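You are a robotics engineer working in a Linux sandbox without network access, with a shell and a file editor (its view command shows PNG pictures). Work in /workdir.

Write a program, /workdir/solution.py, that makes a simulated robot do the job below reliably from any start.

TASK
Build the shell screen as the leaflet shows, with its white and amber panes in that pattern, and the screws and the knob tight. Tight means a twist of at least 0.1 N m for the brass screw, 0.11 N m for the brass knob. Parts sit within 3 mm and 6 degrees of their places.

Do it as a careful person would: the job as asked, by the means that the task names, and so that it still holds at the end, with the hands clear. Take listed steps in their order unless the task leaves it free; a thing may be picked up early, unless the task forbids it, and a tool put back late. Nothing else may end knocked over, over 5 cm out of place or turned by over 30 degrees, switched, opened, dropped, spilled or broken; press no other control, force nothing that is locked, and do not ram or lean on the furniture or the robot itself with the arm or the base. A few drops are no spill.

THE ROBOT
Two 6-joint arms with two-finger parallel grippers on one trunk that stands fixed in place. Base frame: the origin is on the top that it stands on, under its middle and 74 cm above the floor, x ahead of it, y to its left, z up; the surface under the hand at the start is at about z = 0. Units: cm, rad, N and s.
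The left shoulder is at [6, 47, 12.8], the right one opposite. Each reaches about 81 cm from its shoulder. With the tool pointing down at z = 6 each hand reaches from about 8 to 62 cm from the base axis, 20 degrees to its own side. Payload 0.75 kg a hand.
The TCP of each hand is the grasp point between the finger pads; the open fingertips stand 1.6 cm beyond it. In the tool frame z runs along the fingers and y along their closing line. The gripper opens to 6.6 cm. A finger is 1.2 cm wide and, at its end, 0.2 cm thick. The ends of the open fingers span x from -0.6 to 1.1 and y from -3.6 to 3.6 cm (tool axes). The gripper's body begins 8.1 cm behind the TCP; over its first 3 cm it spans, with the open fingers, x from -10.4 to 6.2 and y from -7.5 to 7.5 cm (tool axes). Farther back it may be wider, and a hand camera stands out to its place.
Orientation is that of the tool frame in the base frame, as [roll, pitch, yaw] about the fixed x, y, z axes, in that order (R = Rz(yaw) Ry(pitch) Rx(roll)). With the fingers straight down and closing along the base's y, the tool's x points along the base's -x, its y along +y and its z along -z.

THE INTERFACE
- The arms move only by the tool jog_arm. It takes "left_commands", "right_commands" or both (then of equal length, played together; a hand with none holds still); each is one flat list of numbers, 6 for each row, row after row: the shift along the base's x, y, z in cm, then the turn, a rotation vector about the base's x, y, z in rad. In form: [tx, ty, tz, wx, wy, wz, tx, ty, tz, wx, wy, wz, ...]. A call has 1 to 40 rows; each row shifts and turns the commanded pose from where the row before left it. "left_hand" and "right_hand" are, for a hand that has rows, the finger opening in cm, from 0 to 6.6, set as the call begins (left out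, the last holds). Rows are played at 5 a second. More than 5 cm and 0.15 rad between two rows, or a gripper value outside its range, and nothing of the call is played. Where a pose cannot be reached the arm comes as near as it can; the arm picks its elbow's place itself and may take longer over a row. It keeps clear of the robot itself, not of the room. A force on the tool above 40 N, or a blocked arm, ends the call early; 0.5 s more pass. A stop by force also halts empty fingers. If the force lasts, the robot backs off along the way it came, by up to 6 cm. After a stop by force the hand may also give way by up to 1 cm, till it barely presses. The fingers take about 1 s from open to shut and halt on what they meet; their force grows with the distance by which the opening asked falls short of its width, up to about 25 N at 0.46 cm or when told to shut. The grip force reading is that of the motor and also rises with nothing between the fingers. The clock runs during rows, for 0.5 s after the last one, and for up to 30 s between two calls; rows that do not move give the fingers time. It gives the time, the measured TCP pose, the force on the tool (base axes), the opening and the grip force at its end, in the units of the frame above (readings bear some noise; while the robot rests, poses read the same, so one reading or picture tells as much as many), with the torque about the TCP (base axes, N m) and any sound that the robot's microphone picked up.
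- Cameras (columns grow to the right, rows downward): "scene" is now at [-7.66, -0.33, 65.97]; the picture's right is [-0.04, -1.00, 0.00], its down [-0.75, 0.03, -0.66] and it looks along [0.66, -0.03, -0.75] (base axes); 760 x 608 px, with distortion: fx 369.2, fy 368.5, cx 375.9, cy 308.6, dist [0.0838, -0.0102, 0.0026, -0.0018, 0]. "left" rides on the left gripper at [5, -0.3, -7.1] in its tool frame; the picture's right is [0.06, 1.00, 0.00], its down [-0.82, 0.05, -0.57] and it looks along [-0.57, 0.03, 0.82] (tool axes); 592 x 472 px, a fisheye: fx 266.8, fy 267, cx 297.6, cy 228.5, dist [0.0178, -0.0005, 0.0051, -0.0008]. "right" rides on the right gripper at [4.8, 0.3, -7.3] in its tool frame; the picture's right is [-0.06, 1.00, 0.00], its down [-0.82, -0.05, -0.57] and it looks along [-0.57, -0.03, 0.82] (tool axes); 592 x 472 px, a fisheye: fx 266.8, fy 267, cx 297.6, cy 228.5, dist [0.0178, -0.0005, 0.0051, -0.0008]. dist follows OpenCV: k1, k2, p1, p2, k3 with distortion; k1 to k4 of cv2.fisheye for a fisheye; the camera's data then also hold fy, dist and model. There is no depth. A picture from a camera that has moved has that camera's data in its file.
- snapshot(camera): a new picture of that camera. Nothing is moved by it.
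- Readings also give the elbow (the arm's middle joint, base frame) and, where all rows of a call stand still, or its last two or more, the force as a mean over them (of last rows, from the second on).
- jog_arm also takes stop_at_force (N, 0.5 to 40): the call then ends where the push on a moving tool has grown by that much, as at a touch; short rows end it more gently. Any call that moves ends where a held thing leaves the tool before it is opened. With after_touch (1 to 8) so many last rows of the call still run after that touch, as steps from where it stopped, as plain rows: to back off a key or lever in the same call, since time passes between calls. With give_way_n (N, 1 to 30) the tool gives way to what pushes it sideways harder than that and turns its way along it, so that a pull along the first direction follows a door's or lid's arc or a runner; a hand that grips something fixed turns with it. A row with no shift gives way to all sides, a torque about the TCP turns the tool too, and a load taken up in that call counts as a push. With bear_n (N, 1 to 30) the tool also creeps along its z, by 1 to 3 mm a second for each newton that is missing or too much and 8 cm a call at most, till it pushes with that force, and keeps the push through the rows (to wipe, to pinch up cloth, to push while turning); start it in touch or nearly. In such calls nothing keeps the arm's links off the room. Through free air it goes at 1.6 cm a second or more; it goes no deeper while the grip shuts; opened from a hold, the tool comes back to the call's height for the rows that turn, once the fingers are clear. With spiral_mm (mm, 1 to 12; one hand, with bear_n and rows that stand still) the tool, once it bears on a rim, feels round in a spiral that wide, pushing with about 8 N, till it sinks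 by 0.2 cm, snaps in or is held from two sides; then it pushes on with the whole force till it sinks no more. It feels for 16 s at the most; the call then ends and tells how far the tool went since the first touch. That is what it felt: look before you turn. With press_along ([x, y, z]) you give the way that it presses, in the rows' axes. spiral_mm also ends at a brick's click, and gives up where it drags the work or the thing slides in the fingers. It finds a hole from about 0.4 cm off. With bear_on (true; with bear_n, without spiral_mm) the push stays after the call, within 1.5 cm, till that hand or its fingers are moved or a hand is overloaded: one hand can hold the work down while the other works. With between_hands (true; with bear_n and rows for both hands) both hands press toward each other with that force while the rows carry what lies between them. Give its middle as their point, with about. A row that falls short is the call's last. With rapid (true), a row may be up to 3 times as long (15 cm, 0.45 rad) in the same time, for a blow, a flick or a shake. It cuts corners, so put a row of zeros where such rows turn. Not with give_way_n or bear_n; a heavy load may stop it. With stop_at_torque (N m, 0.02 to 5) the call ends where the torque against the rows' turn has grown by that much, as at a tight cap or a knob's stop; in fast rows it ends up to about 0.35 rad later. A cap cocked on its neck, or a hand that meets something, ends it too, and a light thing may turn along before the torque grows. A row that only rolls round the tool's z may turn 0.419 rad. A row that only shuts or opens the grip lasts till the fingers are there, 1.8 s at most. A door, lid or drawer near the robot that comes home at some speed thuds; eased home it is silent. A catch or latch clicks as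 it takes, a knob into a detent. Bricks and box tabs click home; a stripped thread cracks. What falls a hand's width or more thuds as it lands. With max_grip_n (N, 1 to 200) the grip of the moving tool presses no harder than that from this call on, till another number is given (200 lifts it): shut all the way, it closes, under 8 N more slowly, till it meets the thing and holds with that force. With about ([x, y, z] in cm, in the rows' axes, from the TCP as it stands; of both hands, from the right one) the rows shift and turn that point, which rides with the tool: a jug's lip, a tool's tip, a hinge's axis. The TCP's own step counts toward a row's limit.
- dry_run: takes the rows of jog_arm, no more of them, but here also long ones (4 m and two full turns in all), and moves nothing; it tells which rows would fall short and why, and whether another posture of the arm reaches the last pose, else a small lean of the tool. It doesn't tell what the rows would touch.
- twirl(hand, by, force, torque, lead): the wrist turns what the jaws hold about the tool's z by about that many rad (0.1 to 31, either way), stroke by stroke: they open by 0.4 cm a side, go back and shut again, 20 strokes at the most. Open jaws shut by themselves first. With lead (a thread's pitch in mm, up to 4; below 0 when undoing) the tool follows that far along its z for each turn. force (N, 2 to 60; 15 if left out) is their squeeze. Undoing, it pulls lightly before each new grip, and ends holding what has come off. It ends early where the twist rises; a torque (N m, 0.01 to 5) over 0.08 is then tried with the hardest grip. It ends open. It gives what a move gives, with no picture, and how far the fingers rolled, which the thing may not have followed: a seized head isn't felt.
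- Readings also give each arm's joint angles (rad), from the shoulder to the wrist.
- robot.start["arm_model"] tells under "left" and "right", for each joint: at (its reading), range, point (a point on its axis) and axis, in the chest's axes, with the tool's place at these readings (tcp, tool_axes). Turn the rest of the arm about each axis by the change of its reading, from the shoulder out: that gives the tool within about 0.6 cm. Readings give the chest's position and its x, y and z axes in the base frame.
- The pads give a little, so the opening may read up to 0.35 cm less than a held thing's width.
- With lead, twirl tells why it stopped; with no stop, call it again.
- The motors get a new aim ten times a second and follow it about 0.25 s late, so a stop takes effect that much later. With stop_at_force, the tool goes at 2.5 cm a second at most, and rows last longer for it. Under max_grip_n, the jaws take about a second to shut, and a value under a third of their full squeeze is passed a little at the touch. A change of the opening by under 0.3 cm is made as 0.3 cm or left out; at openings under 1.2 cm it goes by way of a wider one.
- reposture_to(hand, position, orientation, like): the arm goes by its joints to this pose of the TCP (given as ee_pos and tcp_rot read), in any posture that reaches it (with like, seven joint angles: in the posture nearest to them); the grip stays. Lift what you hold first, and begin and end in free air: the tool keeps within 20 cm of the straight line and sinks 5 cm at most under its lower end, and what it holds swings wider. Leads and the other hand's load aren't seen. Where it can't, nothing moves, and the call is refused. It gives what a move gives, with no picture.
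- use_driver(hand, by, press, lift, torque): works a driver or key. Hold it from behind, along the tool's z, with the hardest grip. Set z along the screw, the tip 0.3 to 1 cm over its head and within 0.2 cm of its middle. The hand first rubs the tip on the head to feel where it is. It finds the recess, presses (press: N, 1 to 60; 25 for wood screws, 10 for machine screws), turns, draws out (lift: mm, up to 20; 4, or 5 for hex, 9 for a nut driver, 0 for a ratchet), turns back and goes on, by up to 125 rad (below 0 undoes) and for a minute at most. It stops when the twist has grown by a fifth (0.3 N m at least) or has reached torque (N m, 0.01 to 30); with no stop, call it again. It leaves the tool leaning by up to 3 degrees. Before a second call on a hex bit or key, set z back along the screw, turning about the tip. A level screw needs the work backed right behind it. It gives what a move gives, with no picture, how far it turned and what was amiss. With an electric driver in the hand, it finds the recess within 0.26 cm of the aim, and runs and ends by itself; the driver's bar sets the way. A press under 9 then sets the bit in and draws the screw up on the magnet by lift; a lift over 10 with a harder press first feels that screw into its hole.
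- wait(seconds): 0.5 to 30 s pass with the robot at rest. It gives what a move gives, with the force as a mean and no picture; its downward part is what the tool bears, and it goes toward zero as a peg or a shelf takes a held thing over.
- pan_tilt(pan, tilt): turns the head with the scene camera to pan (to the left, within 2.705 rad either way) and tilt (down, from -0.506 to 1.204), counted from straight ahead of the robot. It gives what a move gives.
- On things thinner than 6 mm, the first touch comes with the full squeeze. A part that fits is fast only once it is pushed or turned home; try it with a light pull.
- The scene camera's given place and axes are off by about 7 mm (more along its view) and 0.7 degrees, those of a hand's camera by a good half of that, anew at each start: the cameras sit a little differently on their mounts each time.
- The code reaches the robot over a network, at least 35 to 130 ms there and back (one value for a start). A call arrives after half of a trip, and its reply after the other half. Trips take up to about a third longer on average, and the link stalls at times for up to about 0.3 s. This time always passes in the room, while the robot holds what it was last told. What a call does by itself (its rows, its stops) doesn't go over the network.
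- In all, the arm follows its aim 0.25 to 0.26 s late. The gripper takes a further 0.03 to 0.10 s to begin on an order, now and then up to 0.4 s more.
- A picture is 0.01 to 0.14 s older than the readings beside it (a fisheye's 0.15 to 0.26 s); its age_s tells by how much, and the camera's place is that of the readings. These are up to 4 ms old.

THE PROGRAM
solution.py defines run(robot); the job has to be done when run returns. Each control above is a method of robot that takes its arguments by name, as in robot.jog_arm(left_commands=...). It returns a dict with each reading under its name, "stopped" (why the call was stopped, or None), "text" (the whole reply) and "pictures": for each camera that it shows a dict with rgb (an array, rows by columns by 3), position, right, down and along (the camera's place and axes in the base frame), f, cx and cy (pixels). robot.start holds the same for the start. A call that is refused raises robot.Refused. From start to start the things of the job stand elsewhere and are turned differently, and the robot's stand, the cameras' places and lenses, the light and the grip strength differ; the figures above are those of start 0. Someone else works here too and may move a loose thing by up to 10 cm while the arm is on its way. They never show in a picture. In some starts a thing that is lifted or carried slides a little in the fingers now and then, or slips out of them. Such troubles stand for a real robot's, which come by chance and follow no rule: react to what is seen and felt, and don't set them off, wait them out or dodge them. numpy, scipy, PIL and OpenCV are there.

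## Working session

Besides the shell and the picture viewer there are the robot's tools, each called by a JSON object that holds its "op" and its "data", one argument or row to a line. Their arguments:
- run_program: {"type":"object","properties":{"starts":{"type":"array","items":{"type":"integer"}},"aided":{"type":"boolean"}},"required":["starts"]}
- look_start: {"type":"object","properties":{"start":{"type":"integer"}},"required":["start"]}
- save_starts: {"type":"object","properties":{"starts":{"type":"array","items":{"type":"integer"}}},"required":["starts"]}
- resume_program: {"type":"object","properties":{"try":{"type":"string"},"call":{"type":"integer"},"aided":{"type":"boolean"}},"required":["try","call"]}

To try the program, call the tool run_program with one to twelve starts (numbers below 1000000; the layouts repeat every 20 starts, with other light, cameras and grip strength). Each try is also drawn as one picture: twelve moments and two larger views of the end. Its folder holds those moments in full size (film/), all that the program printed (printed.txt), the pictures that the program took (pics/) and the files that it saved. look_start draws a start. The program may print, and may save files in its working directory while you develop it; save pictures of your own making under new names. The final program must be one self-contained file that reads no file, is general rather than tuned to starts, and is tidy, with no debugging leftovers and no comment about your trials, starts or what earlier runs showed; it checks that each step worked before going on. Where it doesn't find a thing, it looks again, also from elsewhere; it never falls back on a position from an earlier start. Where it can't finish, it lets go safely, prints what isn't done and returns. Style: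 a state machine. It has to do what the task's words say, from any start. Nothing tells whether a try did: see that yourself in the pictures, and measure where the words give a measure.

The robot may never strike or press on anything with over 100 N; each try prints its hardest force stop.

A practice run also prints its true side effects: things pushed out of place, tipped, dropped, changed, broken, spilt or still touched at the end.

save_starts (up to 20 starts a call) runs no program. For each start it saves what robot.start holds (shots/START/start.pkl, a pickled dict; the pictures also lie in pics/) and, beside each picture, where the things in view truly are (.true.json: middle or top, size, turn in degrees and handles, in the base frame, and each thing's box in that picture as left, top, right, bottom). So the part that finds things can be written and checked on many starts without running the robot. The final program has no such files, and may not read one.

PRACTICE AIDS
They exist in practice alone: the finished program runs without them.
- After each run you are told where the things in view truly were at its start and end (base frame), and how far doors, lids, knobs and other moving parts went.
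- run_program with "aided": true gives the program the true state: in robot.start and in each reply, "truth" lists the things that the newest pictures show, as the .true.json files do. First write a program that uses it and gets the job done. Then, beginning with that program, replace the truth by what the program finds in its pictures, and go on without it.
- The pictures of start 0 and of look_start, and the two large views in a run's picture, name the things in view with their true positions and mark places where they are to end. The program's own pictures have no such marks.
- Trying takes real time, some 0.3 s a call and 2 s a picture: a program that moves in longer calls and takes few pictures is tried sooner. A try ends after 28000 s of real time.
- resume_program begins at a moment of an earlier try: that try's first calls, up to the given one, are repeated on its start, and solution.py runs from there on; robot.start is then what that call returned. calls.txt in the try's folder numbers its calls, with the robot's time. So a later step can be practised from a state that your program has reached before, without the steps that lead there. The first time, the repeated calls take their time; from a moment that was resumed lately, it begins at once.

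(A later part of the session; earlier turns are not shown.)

```bash
cd /workdir; sed -n 321,600p runs/038*/printed.txt | cut -c1-260
```

```text
== #843 t=1858 STAND_UP step 14 screwdriver frame (23.12,-3.10,-0.01|0.1,0.1,-14.3)
   #844 right -> (26.22,-29.71,14.00|0.0,-0.0,121.5) err [-0.17 -0.11 -0.04|0.3 0.2 0.1] F [0.2, -0.4, -1.1] w 3.28 
   #845 fit DRIVER score 0.64 at (29.77,-36.15,12.91|9.2,-82.2,-69.3) moved [-0.03 -0.01 0.00|0.0 0.9 -0.3] sd [0.02 0.01 0.00|0.1 0.2 0.9]
   #845 find_held held (-7.50,0.27,-1.05|7.7,-82.4,170.7) []
   #846 right -> (26.23,-29.59,8.97|-0.0,-81.4,121.5) err [-0.02 -0.17 -0.14|-0.2 -0.4 0.4] F [-1.6, -0.7, -0.9] w 3.28 
   #847 grip (0, 12) w 3.28 force 14.0
   #848 right -> (27.55,-31.75,7.16|0.0,-75.1,121.5) err [0.21 -0.08 0.23|0.6 -0.2 -0.3] F [1.7, -1.5, 3.5] w 3.25 T
   #849 grip (0,) w 3.19 force 32.0
   #850 right -> (27.75,-31.80,9.39|-1.8,-75.5,123.2) err [-0.08 -0.02 -0.27|0.1 0.2 0.2] F [1.6, -0.8, -3.6] w 3.19 
   #851 fit DRIVER score 0.74 at (26.11,-29.74,2.14|-2.7,21.0,-60.1) moved [0.03 -0.30 0.17|-2.6 2.3 -0.5] sd [0.02 0.01 0.00|0.1 0.2 1.1]
   #851 find_held held (-6.26,0.37,-4.11|-0.1,-54.4,177.0) []
   #852 right -> (27.34,-31.44,8.61|0.0,-72.7,121.5) err [0.10 -0.07 0.02|-0.2 -0.3 0.2] F [-1.2, -0.6, -1.3] w 3.19 
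   #853 grip (0, 12) w 3.22 force 14.4
   #854 right -> (27.32,-31.41,7.19|0.0,-46.9,121.5) err [0.13 -0.03 0.23|0.4 -0.4 -0.3] F [-2.6, -0.3, -1.5] w 3.19 T
   #855 grip (0,) w 3.14 force 31.7
   #856 right -> (27.43,-31.43,9.41|-0.7,-46.9,121.7) err [-0.05 -0.06 0.06|0.2 -0.2 0.3] F [0.6, -0.2, -2.0] w 3.14 
   #857 fit DRIVER score 0.52 at (26.08,-29.73,2.45|-3.1,20.5,-62.8) moved [-0.05 -0.34 0.20|-2.4 2.3 -2.4] sd [0.02 0.01 0.02|0.2 0.2 1.1]
   #857 fit DRIVER score 0.66 at (26.11,-29.81,2.54|-2.5,21.5,-58.6) moved [-0.00 -0.36 0.31|-3.2 3.2 1.6] sd [0.02 0.02 0.01|0.1 0.1 2.0]
   #857 fit DRIVER score 0.14 at (24.15,-25.99,5.18|-1.8,58.6,-61.2) moved [-0.07 -0.01 0.01|0.0 0.4 -0.2] sd [0.23 0.38 0.07|2.8 1.6 3.5]
   #857 fit DRIVER score 0.24 at (24.96,-28.18,3.29|-4.8,31.3,-60.1) moved [1.42 -0.44 0.45|-4.1 -15.5 -0.5] sd [0.09 0.07 0.04|0.5 0.5 2.3]
   #857 fit DRIVER score 0.64 at (26.11,-29.80,2.54|-1.7,21.6,-56.4) moved [2.05 -0.29 0.76|-3.1 -13.8 3.2] sd [0.02 0.02 0.01|0.1 0.1 2.0]
   #857 fit DRIVER score 0.60 at (26.11,-29.81,2.54|-2.8,21.5,-59.6) moved [0.69 -0.33 0.39|-3.1 -2.4 0.5] sd [0.02 0.01 0.01|0.1 0.1 1.9]
   #857 fit DRIVER score 0.62 at (26.11,-29.80,2.54|-2.3,21.5,-58.1) moved [-0.72 -0.38 0.30|-3.3 9.0 2.2] sd [0.02 0.02 0.01|0.1 0.1 2.1]
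   #857 fit DRIVER score 0.58 at (26.10,-29.79,2.52|-3.7,21.2,-61.0) moved [-2.14 -0.42 0.48|-4.2 20.2 -0.1] sd [0.02 0.02 0.01|0.2 0.1 2.0]
   #857 fit DRIVER score 0.38 at (27.80,-31.92,2.07|0.4,-1.4,-59.6) moved [-0.91 -0.05 0.01|-0.5 9.1 0.8] sd [0.07 0.04 0.01|0.3 0.6 2.9]
   #857 fit DRIVER score 0.22 at (28.80,-33.61,2.33|-1.0,-14.9,-57.7) moved [-0.45 -0.06 -0.26|-1.4 7.1 2.9] sd [0.09 0.03 0.01|0.3 0.7 3.2]
   #857 fit DRIVER score 0.24 at (28.86,-34.24,2.43|-2.3,-19.4,-58.1) moved [-1.42 -0.36 -0.33|-2.9 13.9 2.8] sd [0.10 0.03 0.01|0.3 0.7 2.9]
   #857 fit DRIVER score 0.25 at (29.36,-35.74,2.96|-1.3,-30.0,-64.8) moved [-1.46 -0.71 -0.70|-5.9 14.8 -2.6] sd [0.16 0.04 0.02|0.4 1.0 2.9]
   #857 fit DRIVER score 0.19 at (30.76,-36.78,5.92|5.7,-58.6,-64.7) moved [0.29 0.04 -0.04|0.2 -2.4 -0.8] sd [0.08 0.02 0.02|0.3 0.6 3.1]
   #857 find_held held (-3.78,0.40,-6.18|-3.1,-25.3,179.7) [([27.0, -31.7, 6.8], 135.0, 103)]
   #858 right -> (27.03,-31.01,8.49|0.0,-43.6,121.5) err [0.24 -0.02 0.12|0.1 -0.3 -0.3] F [4.2, 0.7, 0.5] w 3.14 
   #859 grip (0, 12) w 3.19 force 14.6
   #860 right -> (27.00,-30.96,7.03|0.0,-23.4,121.5) err [0.13 0.17 0.26|0.3 -0.4 -0.3] F [5.7, 1.1, 1.2] w 3.14 T
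   #861 grip (0,) w 3.11 force 31.6
   #862 right -> (27.11,-30.79,9.29|-0.6,-23.6,121.4) err [-0.17 0.02 -0.06|0.2 0.4 -0.1] F [0.6, -0.2, -1.3] w 3.11 
   #863 fit DRIVER score 0.53 at (26.16,-29.36,2.23|-0.6,18.8,-63.2) moved [0.05 -0.10 0.10|0.2 0.0 -3.9] sd [0.03 0.06 0.02|0.5 0.2 1.0]
   #863 fit DRIVER score 0.55 at (25.84,-29.39,2.28|-4.2,19.5,-66.9) moved [-0.10 -0.39 0.11|-2.1 1.0 -7.4] sd [0.03 0.08 0.02|0.6 0.2 1.5]
   #863 fit DRIVER score 0.42 at (25.40,-27.55,2.61|1.5,29.8,-61.5) moved [0.17 0.19 -0.17|2.4 -5.5 -2.1] sd [0.17 0.18 0.04|1.3 1.0 2.0]
   #863 fit DRIVER score 0.60 at (25.76,-29.37,2.29|-4.9,19.7,-67.6) moved [0.45 -0.45 0.19|-2.2 -3.8 -8.1] sd [0.03 0.08 0.02|0.6 0.2 1.5]
   #863 fit DRIVER score 0.53 at (25.99,-29.40,2.26|-2.1,19.2,-63.7) moved [-0.80 -0.27 0.07|-1.4 6.9 -4.3] sd [0.04 0.07 0.02|0.5 0.2 1.7]
   #863 fit DRIVER score 0.56 at (25.85,-29.36,2.25|-3.7,19.4,-66.6) moved [-2.28 -0.38 0.19|-2.9 18.7 -6.8] sd [0.04 0.08 0.02|0.6 0.2 1.7]
   #863 fit DRIVER score 0.28 at (28.34,-33.37,2.24|-1.6,-23.5,-60.3) moved [1.02 -0.30 -0.27|-2.5 -12.9 -1.0] sd [0.09 0.04 0.01|0.4 0.7 3.4]
   #863 fit DRIVER score 0.24 at (28.85,-33.72,3.00|0.6,-23.4,-60.0) moved [0.34 -0.04 -0.01|-0.3 -1.3 -0.5] sd [0.09 0.04 0.02|0.4 0.8 3.2]
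   #863 fit DRIVER score 0.34 at (28.96,-34.00,2.66|0.4,-30.6,-60.7) moved [-1.03 -0.10 -0.56|-1.0 2.9 -1.0] sd [0.09 0.04 0.01|0.4 0.7 3.4]
   #863 fit DRIVER score 0.26 at (29.07,-34.61,3.14|-1.7,-33.8,-60.2) moved [-1.79 -0.32 -0.44|-2.9 11.1 -0.3] sd [0.10 0.03 0.02|0.4 0.8 3.6]
   #863 fit DRIVER score 0.24 at (29.67,-35.50,3.81|-2.2,-43.8,-58.9) moved [-2.10 -0.25 -0.63|-2.4 12.6 0.9] sd [0.12 0.03 0.01|0.3 0.8 3.4]
   #863 fit DRIVER score 0.15 at (30.48,-36.48,7.46|4.4,-69.5,-63.5) moved [0.25 -0.02 -0.02|-0.0 -1.6 -0.9] sd [0.06 0.03 0.02|0.3 0.5 3.6]
   #863 fit DRIVER score 0.13 at (30.49,-36.51,8.52|7.8,-78.6,-66.8) moved [-0.12 -0.02 0.06|0.1 0.7 -0.8] sd [0.07 0.02 0.03|0.3 0.5 3.5]
   #863 find_held held (-1.31,0.46,-7.04|-1.9,-3.9,171.7) []
   #864 right -> (26.85,-30.42,8.52|0.0,-18.0,121.5) err [0.07 0.15 0.17|0.2 -0.2 -0.4] F [-0.8, -0.5, -2.3] w 3.11 
   #865 grip (0, 12) w 3.14 force 13.9
   #866 right -> (26.84,-30.41,7.02|0.0,-15.1,121.5) err [0.08 0.18 0.35|0.6 -0.6 -0.4] F [-2.7, -0.3, -1.5] w 3.11 T
   #867 grip (0,) w 3.08 force 32.1
   #868 right -> (26.93,-30.24,9.37|-0.9,-15.2,121.5) err [-0.03 -0.00 0.07|0.0 -0.1 -0.4] F [-3.9, -2.1, -3.7] w 3.08 
   #869 fit DRIVER score 0.63 at (26.39,-29.47,2.36|-1.7,12.9,-67.5) moved [0.17 -0.08 0.06|-0.7 -1.4 -0.1] sd [0.03 0.06 0.02|0.5 0.2 1.0]
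   #869 find_held held (-1.11,0.27,-7.05|-0.6,-2.2,171.6) []
== #869 t=1921 CARRY step 14 screwdriver frame (23.12,-3.10,-0.01|0.1,0.1,-14.3)
   #870 left -> (20.60,14.02,28.33|-0.1,-37.2,-104.3) err [0.06 -0.06 -0.04|-0.0 -0.3 0.2] F [0.5, -0.8, 0.8] w 6.58 
   #871 right -> (11.90,0.00,26.97|-0.1,-0.1,165.7) err [-0.08 0.02 0.03|0.5 0.0 -0.2] F [-1.4, -9.1, -7.3] w 3.08 
   #872 fit 34 score 0.89 at (23.06,-2.91,0.01|0.2,0.2,-14.4) moved [-0.10 0.16 0.02|0.1 0.0 -0.0] sd [0.04 0.02 0.04|0.0 0.1 0.1]
   #873 fit 34 score 0.88 at (23.21,-3.04,0.03|0.1,0.1,-14.4) moved [0.15 0.05 0.04|-0.0 -0.0 0.1] sd [0.02 0.02 0.02|0.1 0.1 0.1]
   #872 fit DRIVER score 0.60 at (12.83,-0.40,19.94|-0.5,-2.4,-23.5) moved [0.05 -0.05 0.02|-0.4 -0.3 -0.2] sd [0.03 0.06 0.02|0.5 0.2 1.0]
   #873 fit DRIVER score 0.43 at (13.00,-0.41,20.14|0.1,-3.1,-23.7) moved [0.17 0.06 0.20|0.5 -0.7 -0.2] sd [0.10 0.12 0.04|1.1 0.9 1.7]
   #873 find_held held (-1.15,0.32,-7.03|-1.0,-2.4,171.3) []
   #873 sight_both foot 0.09 -0.00 1.64 rot [  3.75  -1.08 170.93] held [1.15 0.32 7.03] [([33.4, -5.9, 17.2], 53.0, 0), ([13.0, -0.5, 17.2], 59.0, 0)]
== #873 t=1931 TIGHTEN step 14 screwdriver frame (23.12,-3.04,-0.01|0.1,0.1,-14.5)
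   #874 right -> (11.90,0.16,25.85|-0.1,-0.1,165.5) err [-0.02 0.14 -0.31|-0.1 0.1 -0.1] F [0.9, 3.5, 0.2] w 3.08 
   #877 fit 34 score 0.91 at (23.10,-3.04,0.01|0.1,0.1,-14.5) moved [-0.02 -0.01 0.02|0.1 -0.0 -0.0] sd [0.04 0.02 0.04|0.0 0.1 0.1]
   #878 fit 34 score 0.89 at (23.12,-3.03,-0.00|0.1,0.1,-14.5) moved [0.01 0.03 0.01|0.0 -0.0 0.0] sd [0.02 0.02 0.02|0.1 0.1 0.1]
   #877 fit DRIVER score 0.62 at (12.92,-0.37,18.68|-1.1,-2.7,-23.3) moved [0.06 -0.00 0.03|-0.1 -0.3 0.0] sd [0.03 0.06 0.02|0.5 0.2 1.0]
   #878 fit DRIVER score 0.62 at (12.94,-0.51,18.94|-2.1,-3.0,-23.9) moved [0.09 -0.13 0.25|-1.0 -0.2 -0.7] sd [0.06 0.11 0.03|0.9 0.6 1.7]
   #878 find_held held (-1.27,0.47,-6.74|-2.1,-3.0,170.7) []
   #878 sight_both foot -0.05 0.06 0.65 rot [  4.42  -3.66 170.42] held [1.27 0.47 6.74] [([33.4, -5.9, 17.2], 53.0, 0), ([13.0, -0.5, 17.2], 59.0, 0)]
   #878 aim [0 0] calls 5 foot -0.05 0.06 0.65 rot [  4.42  -3.66 170.42] held [1.27 0.47 6.74] [([33.4, -5.9, 17.2], 53.0, 0), ([13.0, -0.5, 17.2], 59.0, 0)]
   #879 dip 1.65 (11.93,0.39,24.82|1.5,-0.2,165.5) F [-3.2, -12.6, -3.8]
   #880 jog_arm STOP stopped in row 7 (right hand): the torque grew by the amount asked; the commanded pose is now the measured one 
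   #880 roll (2.85, 0.12) {'stop_at_torque': 0.16} -> True at -0.88 Tz -0.017 (12.62,0.97,24.77|1.3,0.7,127.4) w 3.08 
   #880 drive True foot -0.05 0.03 -0.23 rot [  3.08  -5.73 132.43] held [1.27 0.47 6.74] [([33.5, -5.8, 17.2], 53.0, 0), ([13.1, -0.4, 17.2], 36.0, 0)]
   #881 dip 0.77 (12.56,0.90,24.68|1.4,0.9,127.8) F [-2.5, -12.4, -4.6]
   #882 jog_arm STOP stopped in row 3 (right hand): the torque grew by the amount asked; the commanded pose is now the measured one 
   #882 roll (2.85, 0.12) {'stop_at_torque': 0.16} -> True at -0.84 Tz -0.009 (12.59,0.90,24.68|1.5,0.9,125.4) w 3.08 
   #882 drive True foot 0.00 0.16 -0.32 rot [  3.1   -6.12 130.42] held [1.27 0.47 6.74] [([33.4, -5.9, 17.2], 53.0, 0), ([13.0, -0.5, 17.2], 30.0, 0)]
   #883 dip -1.00 (12.58,0.80,25.04|1.3,0.5,125.9) F [1.5, 0.0, -2.8]
== #883 t=1949 CARRY step 15 screwdriver frame (23.11,-3.05,-0.01|0.1,0.2,-14.5)
   #884 left -> (33.70,10.70,28.30|-0.2,-37.2,-104.4) err [0.03 -0.12 -0.33|0.4 0.1 0.2] F [-1.1, -0.6, -1.1] w 6.58 
   #885 right -> (32.30,-4.98,26.61|-0.1,-0.2,165.5) err [0.06 -0.16 0.25|0.0 -0.2 0.6] F [-7.3, -8.7, -8.0] w 3.08 
   #886 fit 34 score 0.77 at (23.16,-3.13,0.01|0.1,0.2,-14.5) moved [0.07 -0.06 0.02|0.0 0.0 0.0] sd [0.04 0.02 0.04|0.1 0.1 0.1]
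   #887 fit 34 score 0.85 at (23.01,-3.08,-0.02|0.1,0.2,-14.6) moved [-0.13 -0.01 -0.02|-0.0 0.0 -0.1] sd [0.02 0.02 0.02|0.1 0.1 0.1]
   #886 fit DRIVER score 0.55 at (33.33,-5.65,19.96|-1.5,-3.4,-22.9) moved [-0.04 0.04 -0.19|0.3 -0.2 0.4] sd [0.03 0.06 0.02|0.5 0.2 1.0]
   #887 fit DRIVER score 0.55 at (33.52,-5.76,20.17|-2.1,-3.3,-23.0) moved [0.23 -0.03 0.19|-0.6 0.2 -0.2] sd [0.07 0.11 0.04|1.0 0.6 1.7]
   #886 fit DRIVER score 0.56 at (33.38,-5.64,19.96|-1.4,-3.7,-22.0) moved [-0.00 0.07 -0.20|0.5 -0.4 1.3] sd [0.03 0.07 0.02|0.6 0.2 1.6]
   #886 fit DRIVER score 0.44 at (32.78,-5.28,19.75|-0.2,0.1,-23.9) moved [1.02 0.13 -0.08|1.3 -10.9 -0.7] sd [0.14 0.14 0.04|1.0 0.8 1.7]
   #886 fit DRIVER score 0.55 at (33.34,-5.59,19.93|-0.9,-3.5,-24.5) moved [0.31 -0.16 -0.17|-1.3 -3.3 -1.3] sd [0.03 0.08 0.02|0.6 0.2 1.6]
   #886 fit DRIVER score 0.53 at (33.39,-5.56,19.94|-0.6,-3.6,-24.0) moved [-1.01 -0.32 -0.27|-2.9 7.9 -0.6] sd [0.03 0.07 0.02|0.6 0.2 1.6]
   #886 fit DRIVER score 0.61 at (33.42,-5.51,19.94|-0.2,-3.7,-22.6) moved [-2.36 -0.49 -0.13|-4.1 19.2 0.8] sd [0.03 0.07 0.02|0.5 0.2 1.5]
   #886 fit DRIVER score 0.32 at (37.48,-6.27,21.55|5.4,-44.6,-21.8) moved [0.56 0.23 -0.73|1.0 -10.2 3.9] sd [0.08 0.03 0.01|0.3 0.6 3.1]
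   #886 fit DRIVER score 0.28 at (37.96,-6.58,22.94|5.4,-47.9,-22.9) moved [0.48 0.04 -0.32|-1.2 -2.1 3.5] sd [0.07 0.03 0.03|0.3 0.7 2.8]
   #886 fit DRIVER score 0.34 at (38.26,-6.61,22.52|8.1,-54.1,-25.5) moved [-1.10 -0.18 -0.95|-1.9 2.9 2.8] sd [0.09 0.03 0.01|0.3 0.6 3.2]
   #886 fit DRIVER score 0.13 at (38.41,-6.67,25.08|24.5,-65.2,-40.2) moved [-0.17 -0.03 -0.01|0.0 1.5 -1.1] sd [0.12 0.03 0.02|0.4 1.0 4.0]
   #886 fit DRIVER score 0.12 at (38.62,-6.70,26.58|44.8,-76.2,-59.2) moved [0.01 0.03 0.01|0.2 0.3 -0.1] sd [0.11 0.03 0.02|0.4 0.8 3.7]
   #886 fit DRIVER score 0.15 at (38.53,-6.67,27.83|98.9,-81.2,-112.4) moved [-0.07 0.03 -0.00|0.1 0.7 0.9] sd [0.08 0.02 0.02|0.3 0.6 3.3]
   #886 fit DRIVER score 0.26 at (37.71,-6.55,30.60|150.3,-65.8,-161.5) moved [1.48 0.21 0.11|1.8 -7.2 -3.1] sd [0.05 0.01 0.03|0.2 0.4 2.9]
   #887 fit DRIVER score 0.50 at (33.56,-5.59,20.14|-0.6,-3.2,-22.7) moved [0.17 -0.02 0.19|-0.4 0.5 -0.1] sd [0.07 0.11 0.04|1.0 0.7 1.7]
   #887 find_held held (-1.46,0.32,-6.76|-1.0,-3.0,171.2) []
   #887 sight_both foot -0.13 -0.22 1.85 rot [  4.98  -1.37 171.68] held [1.46 0.32 6.76] [([33.4, -5.9, 17.2], 53.0, 0), ([13.0, -0.5, 17.2], 30.0, 0)]
== #887 t=1956 TIGHTEN step 15 screwdriver frame (23.08,-3.09,-0.01|0.1,0.2,-14.5)
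   #888 right -> (32.06,-5.11,25.53|-0.1,-0.2,165.5) err [0.14 -0.09 -0.01|-0.1 0.1 0.4] F [8.6, 12.0, 7.5] w 3.08 
   #893 fit 34 score 0.78 at (23.22,-2.99,-0.03|0.1,0.1,-14.6) moved [0.11 0.13 -0.02|0.0 -0.0 -0.1] sd [0.04 0.02 0.04|0.1 0.1 0.1]
   #894 fit 34 score 0.87 at (23.09,-3.09,0.01|0.0,0.2,-14.5) moved [-0.05 -0.08 0.02|-0.1 0.0 0.0] sd [0.02 0.02 0.02|0.1 0.1 0.1]
   #893 fit DRIVER score 0.54 at (33.09,-5.53,18.55|-0.8,-3.4,-22.4) moved [-0.18 -0.01 -0.17|0.1 -0.3 0.1] sd [0.03 0.06 0.02|0.5 0.2 0.9]
   #894 fit DRIVER score 0.53 at (33.33,-5.63,18.79|-0.9,-4.1,-22.7) moved [0.27 -0.00 0.22|-0.2 -0.7 -0.3] sd [0.07 0.12 0.05|1.0 0.8 1.7]
   #893 fit DRIVER score 0.58 at (33.01,-5.55,18.50|-1.0,-3.1,-22.5) moved [-0.25 -0.06 -0.22|-0.1 -0.1 0.1] sd [0.03 0.08 0.02|0.6 0.2 1.5]
   #893 fit DRIVER score 0.28 at (31.51,-4.74,18.47|0.7,12.4,-18.9) moved [-0.24 0.21 -0.14|1.6 1.1 3.8] sd [0.39 0.28 0.07|1.9 2.6 1.9]
   #893 fit DRIVER score 0.62 at (33.00,-5.56,18.50|-1.0,-3.1,-22.9) moved [0.10 -0.18 -0.16|-1.1 -3.0 -0.3] sd [0.03 0.08 0.02|0.6 0.2 1.5]
   #893 fit DRIVER score 0.52 at (33.16,-5.46,18.54|-0.0,-3.7,-22.6) moved [-1.14 -0.24 -0.25|-1.9 7.7 0.0] sd [0.03 0.07 0.02|0.5 0.2 1.5]
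   #893 fit DRIVER score 0.51 at (33.08,-5.48,18.51|-0.1,-3.3,-24.9) moved [-2.57 -0.50 -0.11|-4.2 19.3 -2.1] sd [0.03 0.08 0.02|0.6 0.2 1.6]
   #893 fit DRIVER score 0.25 at (36.45,-6.54,20.54|4.7,-35.2,-26.4) moved [0.18 -0.30 -0.00|-2.5 -1.4 -1.5] sd [0.05 0.03 0.03|0.4 0.6 2.8]
   #893 fit DRIVER score 0.27 at (37.50,-6.80,21.49|5.1,-46.5,-25.4) moved [0.27 -0.28 -0.24|-3.3 -1.2 0.8] sd [0.08 0.03 0.02|0.3 0.8 2.7]
   #893 fit DRIVER score 0.31 at (37.93,-6.94,21.27|6.4,-54.5,-26.6) moved [-1.04 -0.52 -0.87|-4.5 2.1 1.5] sd [0.09 0.03 0.01|0.3 0.7 3.1]
   #893 fit DRIVER score 0.29 at (38.37,-6.92,21.85|9.3,-59.5,-28.4) moved [-1.85 -0.52 -0.91|-4.5 8.4 1.7] sd [0.11 0.03 0.01|0.3 0.8 3.1]
   #893 fit DRIVER score 0.11 at (38.42,-6.67,25.26|41.1,-76.3,-55.3) moved [-0.03 0.02 -0.02|0.4 0.6 -0.2] sd [0.11 0.03 0.02|0.4 0.8 3.6]
   #893 fit DRIVER score 0.13 at (38.32,-6.66,26.64|97.7,-80.0,-111.0) moved [0.01 0.02 -0.05|0.3 0.5 -1.1] sd [0.09 0.03 0.03|0.4 0.6 3.1]
   #893 fit DRIVER score 0.24 at (37.50,-6.69,29.00|147.7,-68.3,-161.1) moved [1.16 -0.03 0.09|-0.5 -5.2 -2.7] sd [0.05 0.02 0.03|0.3 0.4 2.8]
   #894 fit DRIVER score 0.53 at (33.32,-5.70,18.79|-1.2,-4.2,-23.2) moved [0.36 -0.01 0.27|-0.2 -1.2 -0.3] sd [0.07 0.11 0.04|1.0 0.8 1.7]
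   #894 find_held held (-1.55,0.40,-6.70|-1.3,-4.2,170.6) []
   #894 sight_both foot 0.11 0.01 0.50 rot [  6.46  -2.38 171.16] held [1.55 0.4  6.7 ] [([33.4, -5.9, 17.2], 53.0, 0), ([13.0, -0.5, 17.2], 30.0, 0)]
   #902 aim [0 0] calls 15 foot 0.02 0.08 0.73 rot [  5.98  -2.03 171.06] held [1.55 0.4  6.7 ] [([33.4, -5.9, 17.2], 53.0, 0), ([13.0, -0.5, 17.2], 30.0, 0)]
   #903 dip 1.73 (32.13,-4.85,24.91|0.4,-0.5,166.2) F [-9.0, -13.7, -7.2]
   #904 roll (2.85, 0.12) {'stop_at_torque': 0.16} -> False at 2.80 Tz 0.028 (32.83,-6.66,24.45|-0.6,-0.9,-109.2) w 3.05 
   #904 drive False foot -0.11 -0.36 -0.57 rot [  -3.65   -1.36 -104.08] held [1.55 0.4  6.7 ] [([33.4, -5.9, 17.2], 53.0, 0), ([13.0, -0.5, 17.2], 30.0, 0)]
   #905 dip -1.00 (32.79,-6.94,25.01|-0.1,-0.3,-109.7) F [8.2, 12.1, 7.1]
   #907 right -> (32.04,-4.95,25.47|-0.1,-0.2,165.5) err [0.04 0.04 -0.21|0.1 -0.0 0.4] F [8.6, 13.4, 7.4] w 3.05 
   #912 fit 34 score 0.81 at (23.15,-3.03,-0.02|0.1,0.2,-14.5) moved [0.01 0.01 -0.01|-0.0 0.0 0.0] sd [0.04 0.02 0.04|0.1 0.1 0.1]
   #913 fit 34 score 0.85 at (23.16,-3.04,-0.03|0.1,0.2,-14.5) moved [-0.00 -0.01 -0.02|0.0 -0.0 0.0] sd [0.02 0.02 0.02|0.1 0.1 0.1]
   #912 fit DRIVER score 0.53 at (33.64,-5.69,18.66|-0.9,-8.2,-22.4) moved [0.32 0.06 -0.06|0.4 -4.1 1.1] sd [0.03 0.05 0.02|0.4 0.2 0.9]
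   #913 fit DRIVER score 0.65 at (33.82,-5.84,18.88|-1.8,-8.2,-22.7) moved [0.25 -0.07 0.18|-0.9 -0.0 -0.3] sd [0.07 0.10 0.04|0.9 0.8 1.7]
   #913 find_held held (-2.09,0.50,-6.52|-2.0,-8.2,171.5) []
   #913 sight_both foot -0.39 0.03 0.59 rot [ 12.41  -3.68 171.15] held [2.09 0.5  6.52] [([33.4, -5.9, 17.2], 53.0, 0), ([13.0, -0.5, 17.2], 30.0, 0)]
   #914 aim [0 0] calls 9 foot 0.01 0.03 0.59 rot [ 12.16  -3.84 171.83] held [2.09 0.5  6.52] [([33.4, -5.9, 17.2], 53.0, 0), ([13.0, -0.5, 17.2], 30.0, 0)]
TIGHTEN: the screwdriver has tilted in the fingers
== #914 t=2017 RECOVER step 15 screwdriver frame (23.15,-3.04,-0.01|0.1,0.2,-14.5)
   #915 grip (6.6,) w 6.58 force 0.1
   #916 left -> (22.00,31.00,26.00|0.0,-0.0,-34.4) err [0.07 -0.10 -0.02|-0.9 -0.3 0.3] F [2.6, -2.3, 2.3] w 6.58 
   #917 grip (0,) w 3.05 force 31.2
   #918 right -> (15.00,-20.00,26.42|-0.0,-0.0,0.0) err [-0.05 -0.02 0.09|0.9 -0.5 0.2] F [0.3, 1.4, -0.4] w 3.05 
== #919 t=2034 PARK step 15 screwdriver frame (23.25,-3.09,0.00|-0.0,-0.0,-14.5)
== #919 t=2034 STAND_UP step 15 screwdriver frame (23.25,-3.09,0.00|-0.0,-0.0,-14.5)
   #920 right -> (26.22,-29.71,14.00|0.0,-0.0,121.5) err [0.11 -0.06 0.01|0.1 -0.3 0.1] F [1.9, 0.6, -1.9] w 3.05 
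   #921 fit DRIVER score 0.52 at (27.13,-31.39,7.27|0.0,-8.7,-66.6) moved [-0.20 0.14 -0.18|1.5 -0.3 0.4] sd [0.04 0.05 0.02|0.4 0.2 0.9]
   #921 fit DRIVER score 0.59 at (26.97,-31.25,7.14|-0.1,-7.8,-68.2) moved [-0.41 0.05 -0.28|1.1 0.6 -1.2] sd [0.03 0.04 0.02|0.3 0.2 1.5]
   #921 fit DRIVER score 0.31 at (26.08,-29.09,6.97|-0.3,13.5,-65.9) moved [-0.42 0.05 -0.23|0.6 2.3 1.0] sd [0.47 0.28 0.08|2.0 3.1 1.8]
   #921 fit DRIVER score 0.54 at (27.12,-31.31,7.20|0.7,-8.4,-68.5) moved [0.68 -0.07 -0.04|0.0 -8.3 -1.6] sd [0.03 0.06 0.02|0.4 0.2 1.5]
   #921 fit DRIVER score 0.53 at (27.10,-31.18,7.15|0.9,-7.7,-67.9) moved [-0.79 -0.24 -0.30|-1.6 3.8 -0.9] sd [0.03 0.05 0.02|0.4 0.2 1.6]
   #921 fit DRIVER score 0.58 at (27.27,-31.40,7.31|1.0,-9.1,-67.7) moved [-1.83 -0.36 -0.20|-3.2 13.7 -0.6] sd [0.03 0.05 0.02|0.4 0.2 1.6]
   #921 fit DRIVER score 0.22 at (28.72,-33.69,9.14|6.5,-34.4,-69.7) moved [0.07 -0.03 0.03|-0.3 -0.3 -0.6] sd [0.06 0.06 0.03|0.6 0.7 2.7]
   #921 fit DRIVER score 0.25 at (29.47,-34.60,10.10|6.1,-46.9,-65.9) moved [0.23 0.17 -0.26|0.4 -1.1 3.7] sd [0.08 0.04 0.03|0.4 0.8 2.7]
   #921 fit DRIVER score 0.32 at (29.53,-34.86,9.63|7.3,-52.6,-68.2) moved [-1.39 -0.16 -0.88|-1.4 4.5 3.0] sd [0.09 0.04 0.01|0.3 0.7 2.8]
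   #921 fit DRIVER score 0.26 at (29.78,-35.71,10.93|15.0,-62.3,-77.5) moved [-1.32 -0.37 -1.02|-3.1 5.3 0.3] sd [0.10 0.03 0.01|0.3 0.7 3.0]
   #921 fit DRIVER score 0.09 at (29.72,-35.28,13.82|44.2,-75.8,-102.8) moved [-0.08 0.02 0.02|0.5 0.6 -0.9] sd [0.09 0.03 0.02|0.4 0.7 3.3]
   #921 fit DRIVER score 0.23 at (29.09,-34.77,16.82|134.2,-76.7,166.3) moved [1.64 0.03 0.60|-0.7 -7.5 -0.4] sd [0.05 0.02 0.02|0.3 0.4 2.8]
   #921 fit DRIVER score 0.23 at (29.12,-34.64,16.92|138.8,-74.7,162.9) moved [0.51 -0.05 0.22|-1.1 1.8 -1.1] sd [0.06 0.02 0.02|0.3 0.4 2.7]
   #921 find_held held (-1.73,0.41,-6.86|-0.7,-7.7,170.3) []
   #922 right -> (27.11,-30.83,8.34|-0.0,-25.8,121.5) err [0.17 -0.18 0.22|-0.2 -0.5 0.3] F [-0.4, 0.7, -0.4] w 3.05 
   #923 grip (0, 12) w 3.08 force 14.7
   #924 right -> (27.10,-30.82,6.85|0.0,-19.8,121.5) err [0.18 0.06 0.26|0.4 -0.5 -0.3] F [0.3, -2.0, 3.9] w 3.05 T
   #925 grip (0,) w 3.02 force 32.8
   #926 right -> (27.29,-30.75,9.11|-0.6,-19.8,121.4) err [-0.06 -0.06 -0.08|0.1 -0.0 0.0] F [-5.1, -0.8, -4.5] w 3.02 
   #927 fit DRIVER score 0.66 at (26.35,-29.52,2.18|-3.3,17.9,-68.5) moved [-0.01 -0.12 0.10|-1.1 -0.2 0.1] sd [0.03 0.07 0.02|0.5 0.2 1.0]
   #927 find_held held (-1.00,0.29,-6.92|-0.9,-1.6,170.5) []
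== #927 t=2057 CARRY step 15 screwdriver frame (23.25,-3.09,0.00|-0.0,-0.0,-14.5)
   #928 left -> (33.77,10.72,28.30|0.0,-37.2,-104.5) err [0.14 -0.06 -0.15|0.5 -0.2 0.2] F [1.0, -1.3, 0.6] w 6.58 
   #929 right -> (32.60,-5.20,26.82|0.0,0.0,165.5) err [-0.25 -0.23 0.78|1.0 -0.5 -0.2] F [-9.3, -12.6, -9.7] w 3.02 
   #930 fit 34 score 0.80 at (23.18,-3.12,-0.02|-0.1,0.1,-14.5) moved [-0.06 -0.04 -0.02|-0.1 0.1 0.0] sd [0.05 0.02 0.04|0.1 0.1 0.1]
   #931 fit 34 score 0.88 at (23.17,-3.06,-0.03|0.0,0.1,-14.4) moved [-0.07 0.01 -0.03|0.0 0.1 0.0] sd [0.02 0.02 0.02|0.1 0.1 0.1]
   #930 fit DRIVER score 0.61 at (33.30,-5.68,20.75|0.2,-2.2,-23.8) moved [0.05 -0.00 0.06|-0.2 -0.2 0.4] sd [0.03 0.06 0.02|0.5 0.2 1.0]
   #931 fit DRIVER score 0.37 at (33.45,-5.70,20.94|0.8,-4.1,-24.0) moved [0.15 0.05 0.19|0.6 -1.9 -0.2] sd [0.09 0.11 0.04|1.0 0.9 1.7]
   #931 find_held held (-1.05,0.30,-6.86|-1.1,-1.8,170.9) []
   #931 sight_both foot 0.18 0.01 2.45 rot [  3.4    0.01 170.61] held [1.05 0.3  6.86] [([33.4, -5.9, 17.2], 53.0, 0), ([13.0, -0.5, 17.2], 30.0, 0)]
== #931 t=2067 TIGHTEN step 15 screwdriver frame (23.22,-3.09,-0.00|-0.0,0.0,-14.4)
   #932 right -> (32.54,-5.16,25.65|0.0,-0.0,165.6) err [0.07 0.15 -0.51|-0.4 0.3 -0.1] F [8.8, 12.6, 8.1] w 3.02 
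   #935 fit 34 score 0.79 at (23.22,-3.06,-0.02|-0.0,0.1,-14.3) moved [-0.01 0.03 -0.02|0.0 0.1 0.1] sd [0.04 0.02 0.04|0.1 0.1 0.1]
   #936 fit 34 score 0.86 at (23.22,-3.09,-0.00|-0.0,0.0,-14.4) moved [-0.01 -0.02 0.01|-0.0 0.0 -0.0] sd [0.02 0.02 0.02|0.1 0.1 0.1]
   #935 fit DRIVER score 0.56 at (33.43,-5.62,18.65|-1.4,-2.1,-23.6) moved [0.01 -0.00 0.01|-0.0 -0.0 0.1] sd [0.03 0.06 0.02|0.5 0.2 1.0]
   #936 fit DRIVER score 0.52 at (33.83,-5.70,18.83|-1.1,-2.8,-23.5) moved [0.40 0.08 0.17|0.3 -0.7 0.1] sd [0.08 0.11 0.04|1.0 0.8 1.7]
   #936 find_held held (-1.46,0.28,-6.66|-0.9,-2.5,171.1) []
   #936 sight_both foot -0.31 -0.09 0.54 rot [  4.08  -1.88 170.75] held [1.46 0.28 6.66] [([33.4, -5.9, 17.2], 53.0, 0), ([13.0, -0.5, 17.2], 30.0, 0)]
   #940 aim [0 0] calls 9 foot 0.02 0.08 0.37 rot [  3.34  -2.71 171.27] held [1.46 0.28 6.66] [([33.4, -5.9, 17.2], 53.0, 0), ([13.0, -0.5, 17.2], 30.0, 0)]
   #941 dip 1.37 (32.43,-4.90,24.61|1.9,-0.5,165.6) F [-6.3, -10.0, -7.5]
   #942 roll (2.85, 0.12) {'stop_at_torque': 0.16} -> False at 2.80 Tz 0.090 (33.16,-6.52,24.45|0.1,-1.3,-109.5) w 3.0 
   #942 drive False foot -0.29 -0.39 -0.54 rot [  -1.98    0.18 -103.99] held [1.46 0.28 6.66] [([33.4, -5.9, 17.2], 53.0, 0), ([13.0, -0.5, 17.2], 30.0, 0)]
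   #943 dip -1.00 (32.91,-6.99,25.50|0.4,-0.7,-110.1) F [-7.0, -10.6, -9.4]
   #945 right -> (32.16,-5.07,25.45|0.0,-0.0,165.6) err [-0.04 0.07 -0.40|-0.1 0.4 -0.2] F [8.4, 12.6, 6.3] w 3.0 
   #952 fit 34 score 0.80 at (23.20,-3.07,-0.02|-0.0,0.1,-14.3) moved [-0.04 0.00 -0.01|0.0 0.1 0.0] sd [0.04 0.02 0.04|0.1 0.1 0.1]
   #953 fit 34 score 0.87 at (23.22,-3.06,-0.02|0.0,0.0,-14.4) moved [-0.02 0.02 -0.01|0.0 -0.0 -0.0] sd [0.02 0.02 0.02|0.1 0.1 0.1]
   #952 fit DRIVER score 0.54 at (33.30,-5.65,18.94|-0.3,-4.8,-23.3) moved [-0.03 0.00 -0.08|0.3 -2.1 0.2] sd [0.03 0.06 0.02|0.5 0.2 0.9]
   #953 fit DRIVER score 0.54 at (33.56,-5.78,19.13|-0.8,-5.1,-23.4) moved [0.30 -0.02 0.17|-0.6 -0.3 -0.1] sd [0.07 0.11 0.04|1.0 0.8 1.7]
   #952 fit DRIVER score 0.54 at (33.21,-5.69,18.89|-0.7,-4.5,-22.8) moved [-0.10 -0.07 -0.12|-0.0 -1.8 0.7] sd [0.03 0.08 0.02|0.6 0.2 1.5]
   #952 fit DRIVER score 0.36 at (33.36,-5.84,19.16|-3.0,-4.5,-19.7) moved [1.60 -0.06 0.63|-1.7 -15.7 3.4] sd [0.03 0.05 0.02|0.4 0.3 1.8]
   #952 fit DRIVER score 0.54 at (33.26,-5.64,18.90|-0.1,-4.7,-23.8) moved [0.22 -0.11 -0.06|-0.4 -4.5 -0.3] sd [0.03 0.07 0.02|0.6 0.2 1.5]
   #952 fit DRIVER score 0.50 at (33.29,-5.64,18.92|0.1,-4.9,-25.7) moved [-1.06 -0.30 -0.20|-2.3 6.6 -2.1] sd [0.03 0.07 0.02|0.6 0.2 1.5]
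   #952 fit DRIVER score 0.51 at (33.19,-5.73,18.87|-0.6,-4.6,-25.6) moved [-2.45 -0.63 -0.09|-4.9 18.2 -1.7] sd [0.03 0.07 0.02|0.6 0.2 1.5]
   #952 fit DRIVER score 0.37 at (37.44,-6.80,20.90|5.5,-48.2,-25.1) moved [0.97 -0.05 -0.51|-0.6 -14.0 1.8] sd [0.08 0.04 0.01|0.4 0.6 2.9]
   #952 fit DRIVER score 0.33 at (37.86,-6.57,21.29|6.0,-52.1,-22.0) moved [0.01 0.14 -0.77|0.7 -6.3 4.5] sd [0.10 0.04 0.01|0.3 0.7 2.9]
   #952 fit DRIVER score 0.31 at (38.05,-6.57,21.51|8.0,-54.1,-24.0) moved [-1.18 0.01 -0.90|-0.1 3.0 3.6] sd [0.10 0.03 0.01|0.3 0.7 3.0]
   #952 fit DRIVER score 0.27 at (38.43,-7.05,22.29|10.7,-59.7,-30.1) moved [-1.69 -0.44 -0.94|-4.0 8.2 1.6] sd [0.10 0.03 0.01|0.3 0.7 3.1]
   #952 fit DRIVER score 0.12 at (38.34,-6.80,25.50|41.3,-76.2,-56.1) moved [-0.07 0.04 0.00|0.5 0.9 0.0] sd [0.11 0.03 0.02|0.4 0.8 3.4]
   #952 fit DRIVER score 0.15 at (38.19,-6.83,26.75|92.6,-80.2,-107.2) moved [-0.13 -0.02 0.00|-0.2 1.4 -0.7] sd [0.10 0.03 0.03|0.4 0.7 3.3]
   #952 fit DRIVER score 0.22 at (37.43,-6.85,29.32|147.9,-68.0,-161.9) moved [1.24 -0.02 0.04|-0.2 -5.3 -2.7] sd [0.06 0.02 0.03|0.3 0.5 2.8]
   #953 fit DRIVER score 0.42 at (33.49,-5.74,19.02|-0.2,-6.4,-22.8) moved [0.28 0.06 0.10|0.5 -1.9 -0.1] sd [0.09 0.11 0.04|1.0 1.0 1.7]
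   #953 find_held held (-1.35,0.34,-6.79|-1.0,-4.4,171.9) []
   #953 sight_both foot 0.28 0.06 0.60 rot [  6.78  -1.47 171.41] held [1.35 0.34 6.79] [([33.4, -6.0, 17.2], 53.0, 0), ([13.0, -0.5, 17.2], 30.0, 0)]
   #961 aim [0 0] calls 18 foot 0.10 0.21 0.86 rot [  6.35  -0.77 171.3 ] held [1.35 0.34 6.79] [([33.4, -6.0, 17.2], 53.0, 0), ([13.0, -0.5, 17.2], 30.0, 0)]
   #962 dip 1.86 (32.34,-4.98,24.84|0.5,-0.3,165.2) F [-8.7, -13.2, -10.1]
   #963 roll (2.85, 0.12) {'stop_at_torque': 0.16} -> False at 2.80 Tz 0.070 (33.07,-6.45,24.43|-0.0,-0.7,-109.3) w 3.0 
   #963 drive False foot -0.22 -0.41 -0.67 rot [  -4.1    -1.69 -103.01] held [1.35 0.34 6.79] [([33.4, -6.0, 17.2], 53.0, 0), ([13.0, -0.5, 17.2], 30.0, 0)]
   #964 dip -1.00 (32.94,-6.77,24.83|0.0,-0.5,-109.9) F [8.8, 10.9, 6.7]
   #966 right -> (32.18,-5.01,25.58|0.0,-0.0,165.6) err [0.03 0.13 -0.27|-0.2 0.2 -0.3] F [4.8, 8.8, 2.7] w 3.0 
   #971 fit 34 score 0.78 at (23.22,-3.06,-0.00|0.0,0.1,-14.4) moved [-0.02 0.01 0.00|0.0 0.0 -0.1] sd [0.04 0.02 0.04|0.1 0.1 0.1]
   #972 fit 34 score 0.86 at (23.25,-3.11,0.00|-0.0,0.0,-14.4) moved [0.02 -0.02 0.01|-0.0 0.0 0.0] sd [0.02 0.02 0.02|0.1 0.1 0.1]
   #971 fit DRIVER score 0.59 at (33.33,-5.57,18.79|-0.9,-5.0,-22.4) moved [0.06 0.03 0.02|0.2 -0.5 0.4] sd [0.03 0.06 0.02|0.5 0.2 1.0]
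   #972 fit DRIVER score 0.61 at (33.64,-5.76,19.03|-1.8,-5.8,-22.5) moved [0.38 -0.06 0.21|-0.8 -0.8 -0.2] sd [0.07 0.10 0.04|0.9 0.8 1.7]
   #972 find_held held (-1.77,0.42,-6.52|-1.6,-5.6,172.1) []
   #972 sight_both foot -0.14 -0.01 0.74 rot [  8.52  -3.25 171.57] held [1.77 0.42 6.52] [([33.4, -6.0, 17.2], 53.0, 0), ([13.0, -0.5, 17.2], 30.0, 0)]
   #976 aim [0.1 0. ] calls 12 foot 0.06 0.07 0.57 rot [  8.08  -3.74 172.18] held [1.77 0.42 6.52] [([33.4, -6.0, 17.2], 53.0, 0), ([13.0, -0.5, 17.2], 30.0, 0)]
   #977 dip 1.57 (31.87,-4.77,24.79|1.3,-0.5,165.9) F [-11.1, -17.6, -10.6]
TIGHTEN: the right arm fell short
== #978 t=2174 RECOVER step 15 screwdriver frame (23.24,-3.10,-0.01|-0.0,0.0,-14.4)
   #979 grip (6.6,) w 6.58 force 0.0
   #980 left -> (22.00,31.00,26.00|0.0,-0.0,-34.4) err [0.03 0.01 -0.01|-0.2 -0.3 0.5] F [3.1, -1.5, 2.8] w 6.58 
   #981 grip (0,) w 3.0 force 31.1
   #982 jog_arm STOP stopped in row 25 (right hand): the arm was blocked; the commanded pose is now the measured one 
   #982 right -> (15.00,-20.00,26.42|-0.0,-0.0,0.0) err [6.24 20.55 3.75|8.1 3.9 -2.1] F [-3.6, -9.3, -13.1] w 3.0 
RECOVER: the right arm was stopped: stopped in row 25 (right hand): the arm was blocked; the commanded pose is now the measured one
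== #982 t=2189 RECOVER step 15 screwdriver frame (23.24,-3.10,-0.01|-0.0,0.0,-14.4)
   #983 grip (6.6,) w 6.58 force 0.1
   #984 grip (0,) w 3.0 force 31.4
   #985 right -> (15.00,-20.00,26.42|-0.0,-0.0,0.0) err [6.24 20.54 3.77|8.1 3.9 -2.1] F [-2.3, -6.0, -9.5] w 3.0 
RECOVER: the right arm fell short
== #985 t=2194 RECOVER step 15 screwdriver frame (23.24,-3.10,-0.01|-0.0,0.0,-14.4)
   #986 grip (6.6,) w 6.58 force 0.1
   #987 grip (0,) w 3.0 force 31.1
   #988 right -> (15.00,-20.00,26.42|-0.0,-0.0,0.0) err [6.20 20.55 3.82|8.3 3.9 -2.1] F [-3.2, -3.5, -7.1] w 3.0 
RECOVER: the right arm fell short
== #988 t=2199 RECOVER step 15 screwdriver frame (23.24,-3.10,-0.01|-0.0,0.0,-14.4)
   #989 grip (6.6,) w 6.58 force 0.0
   #990 grip (0,) w 3.0 force 31.3
   #991 right -> (15.00,-20.00,26.42|-0.0,-0.0,0.0) err [6.24 20.50 3.90|8.3 3.9 -2.1] F [-1.1, -3.7, -6.8] w 3.0 
RECOVER: the right arm fell short
== #991 t=2204 RECOVER step 15 screwdriver frame (23.24,-3.10,-0.01|-0.0,0.0,-14.4)
   #992 grip (6.6,) w 6.58 force 0.1
   #993 grip (0,) w 3.0 force 30.7
   #994 right -> (15.00,-20.00,26.42|-0.0,-0.0,0.0) err [6.20 20.51 3.97|8.3 3.9 -2.1] F [-0.9, -2.2, -4.8] w 3.0 
RECOVER: the right arm fell short
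== #994 t=2209 GIVE_UP step 15 screwdriver frame (23.24,-3.10,-0.01|-0.0,0.0,-14.4)
Not done: tighten a screw with the screwdriver, put back the screwdriver, fit the knob
   #995 right -> (29.65,-36.86,9.11|0.0,15.7,174.9) err [-8.45 37.35 21.30|18.8 11.5 -176.7] F [-0.2, -1.3, -5.1] w 3.0 
GIVE_UP: the right arm fell short
== #995 t=2210 FINISH step 15 screwdriver frame (23.24,-3.10,-0.01|-0.0,0.0,-14.4)
   #996 grip (6.6,) w 6.58 force 0.0
   #997 jog_arm   heard: thud
   #997 grip (4.5,) w 4.48 force 0.1
   #998 right -> (22.00,-31.00,26.00|0.0,-0.0,34.4) err [-0.86 31.29 5.16|8.2 6.5 -36.2] F [2.9, 6.0, 6.0] w 4.48 
FINISH: the right arm fell short
calls 998 real 1208
```

```bash
cd /workdir; python3 tmp/fv.py 038 935 936 --both -z 3 -c 2 --crop 180,100,420,330 -g 1.3
```

```text
(no output)
```

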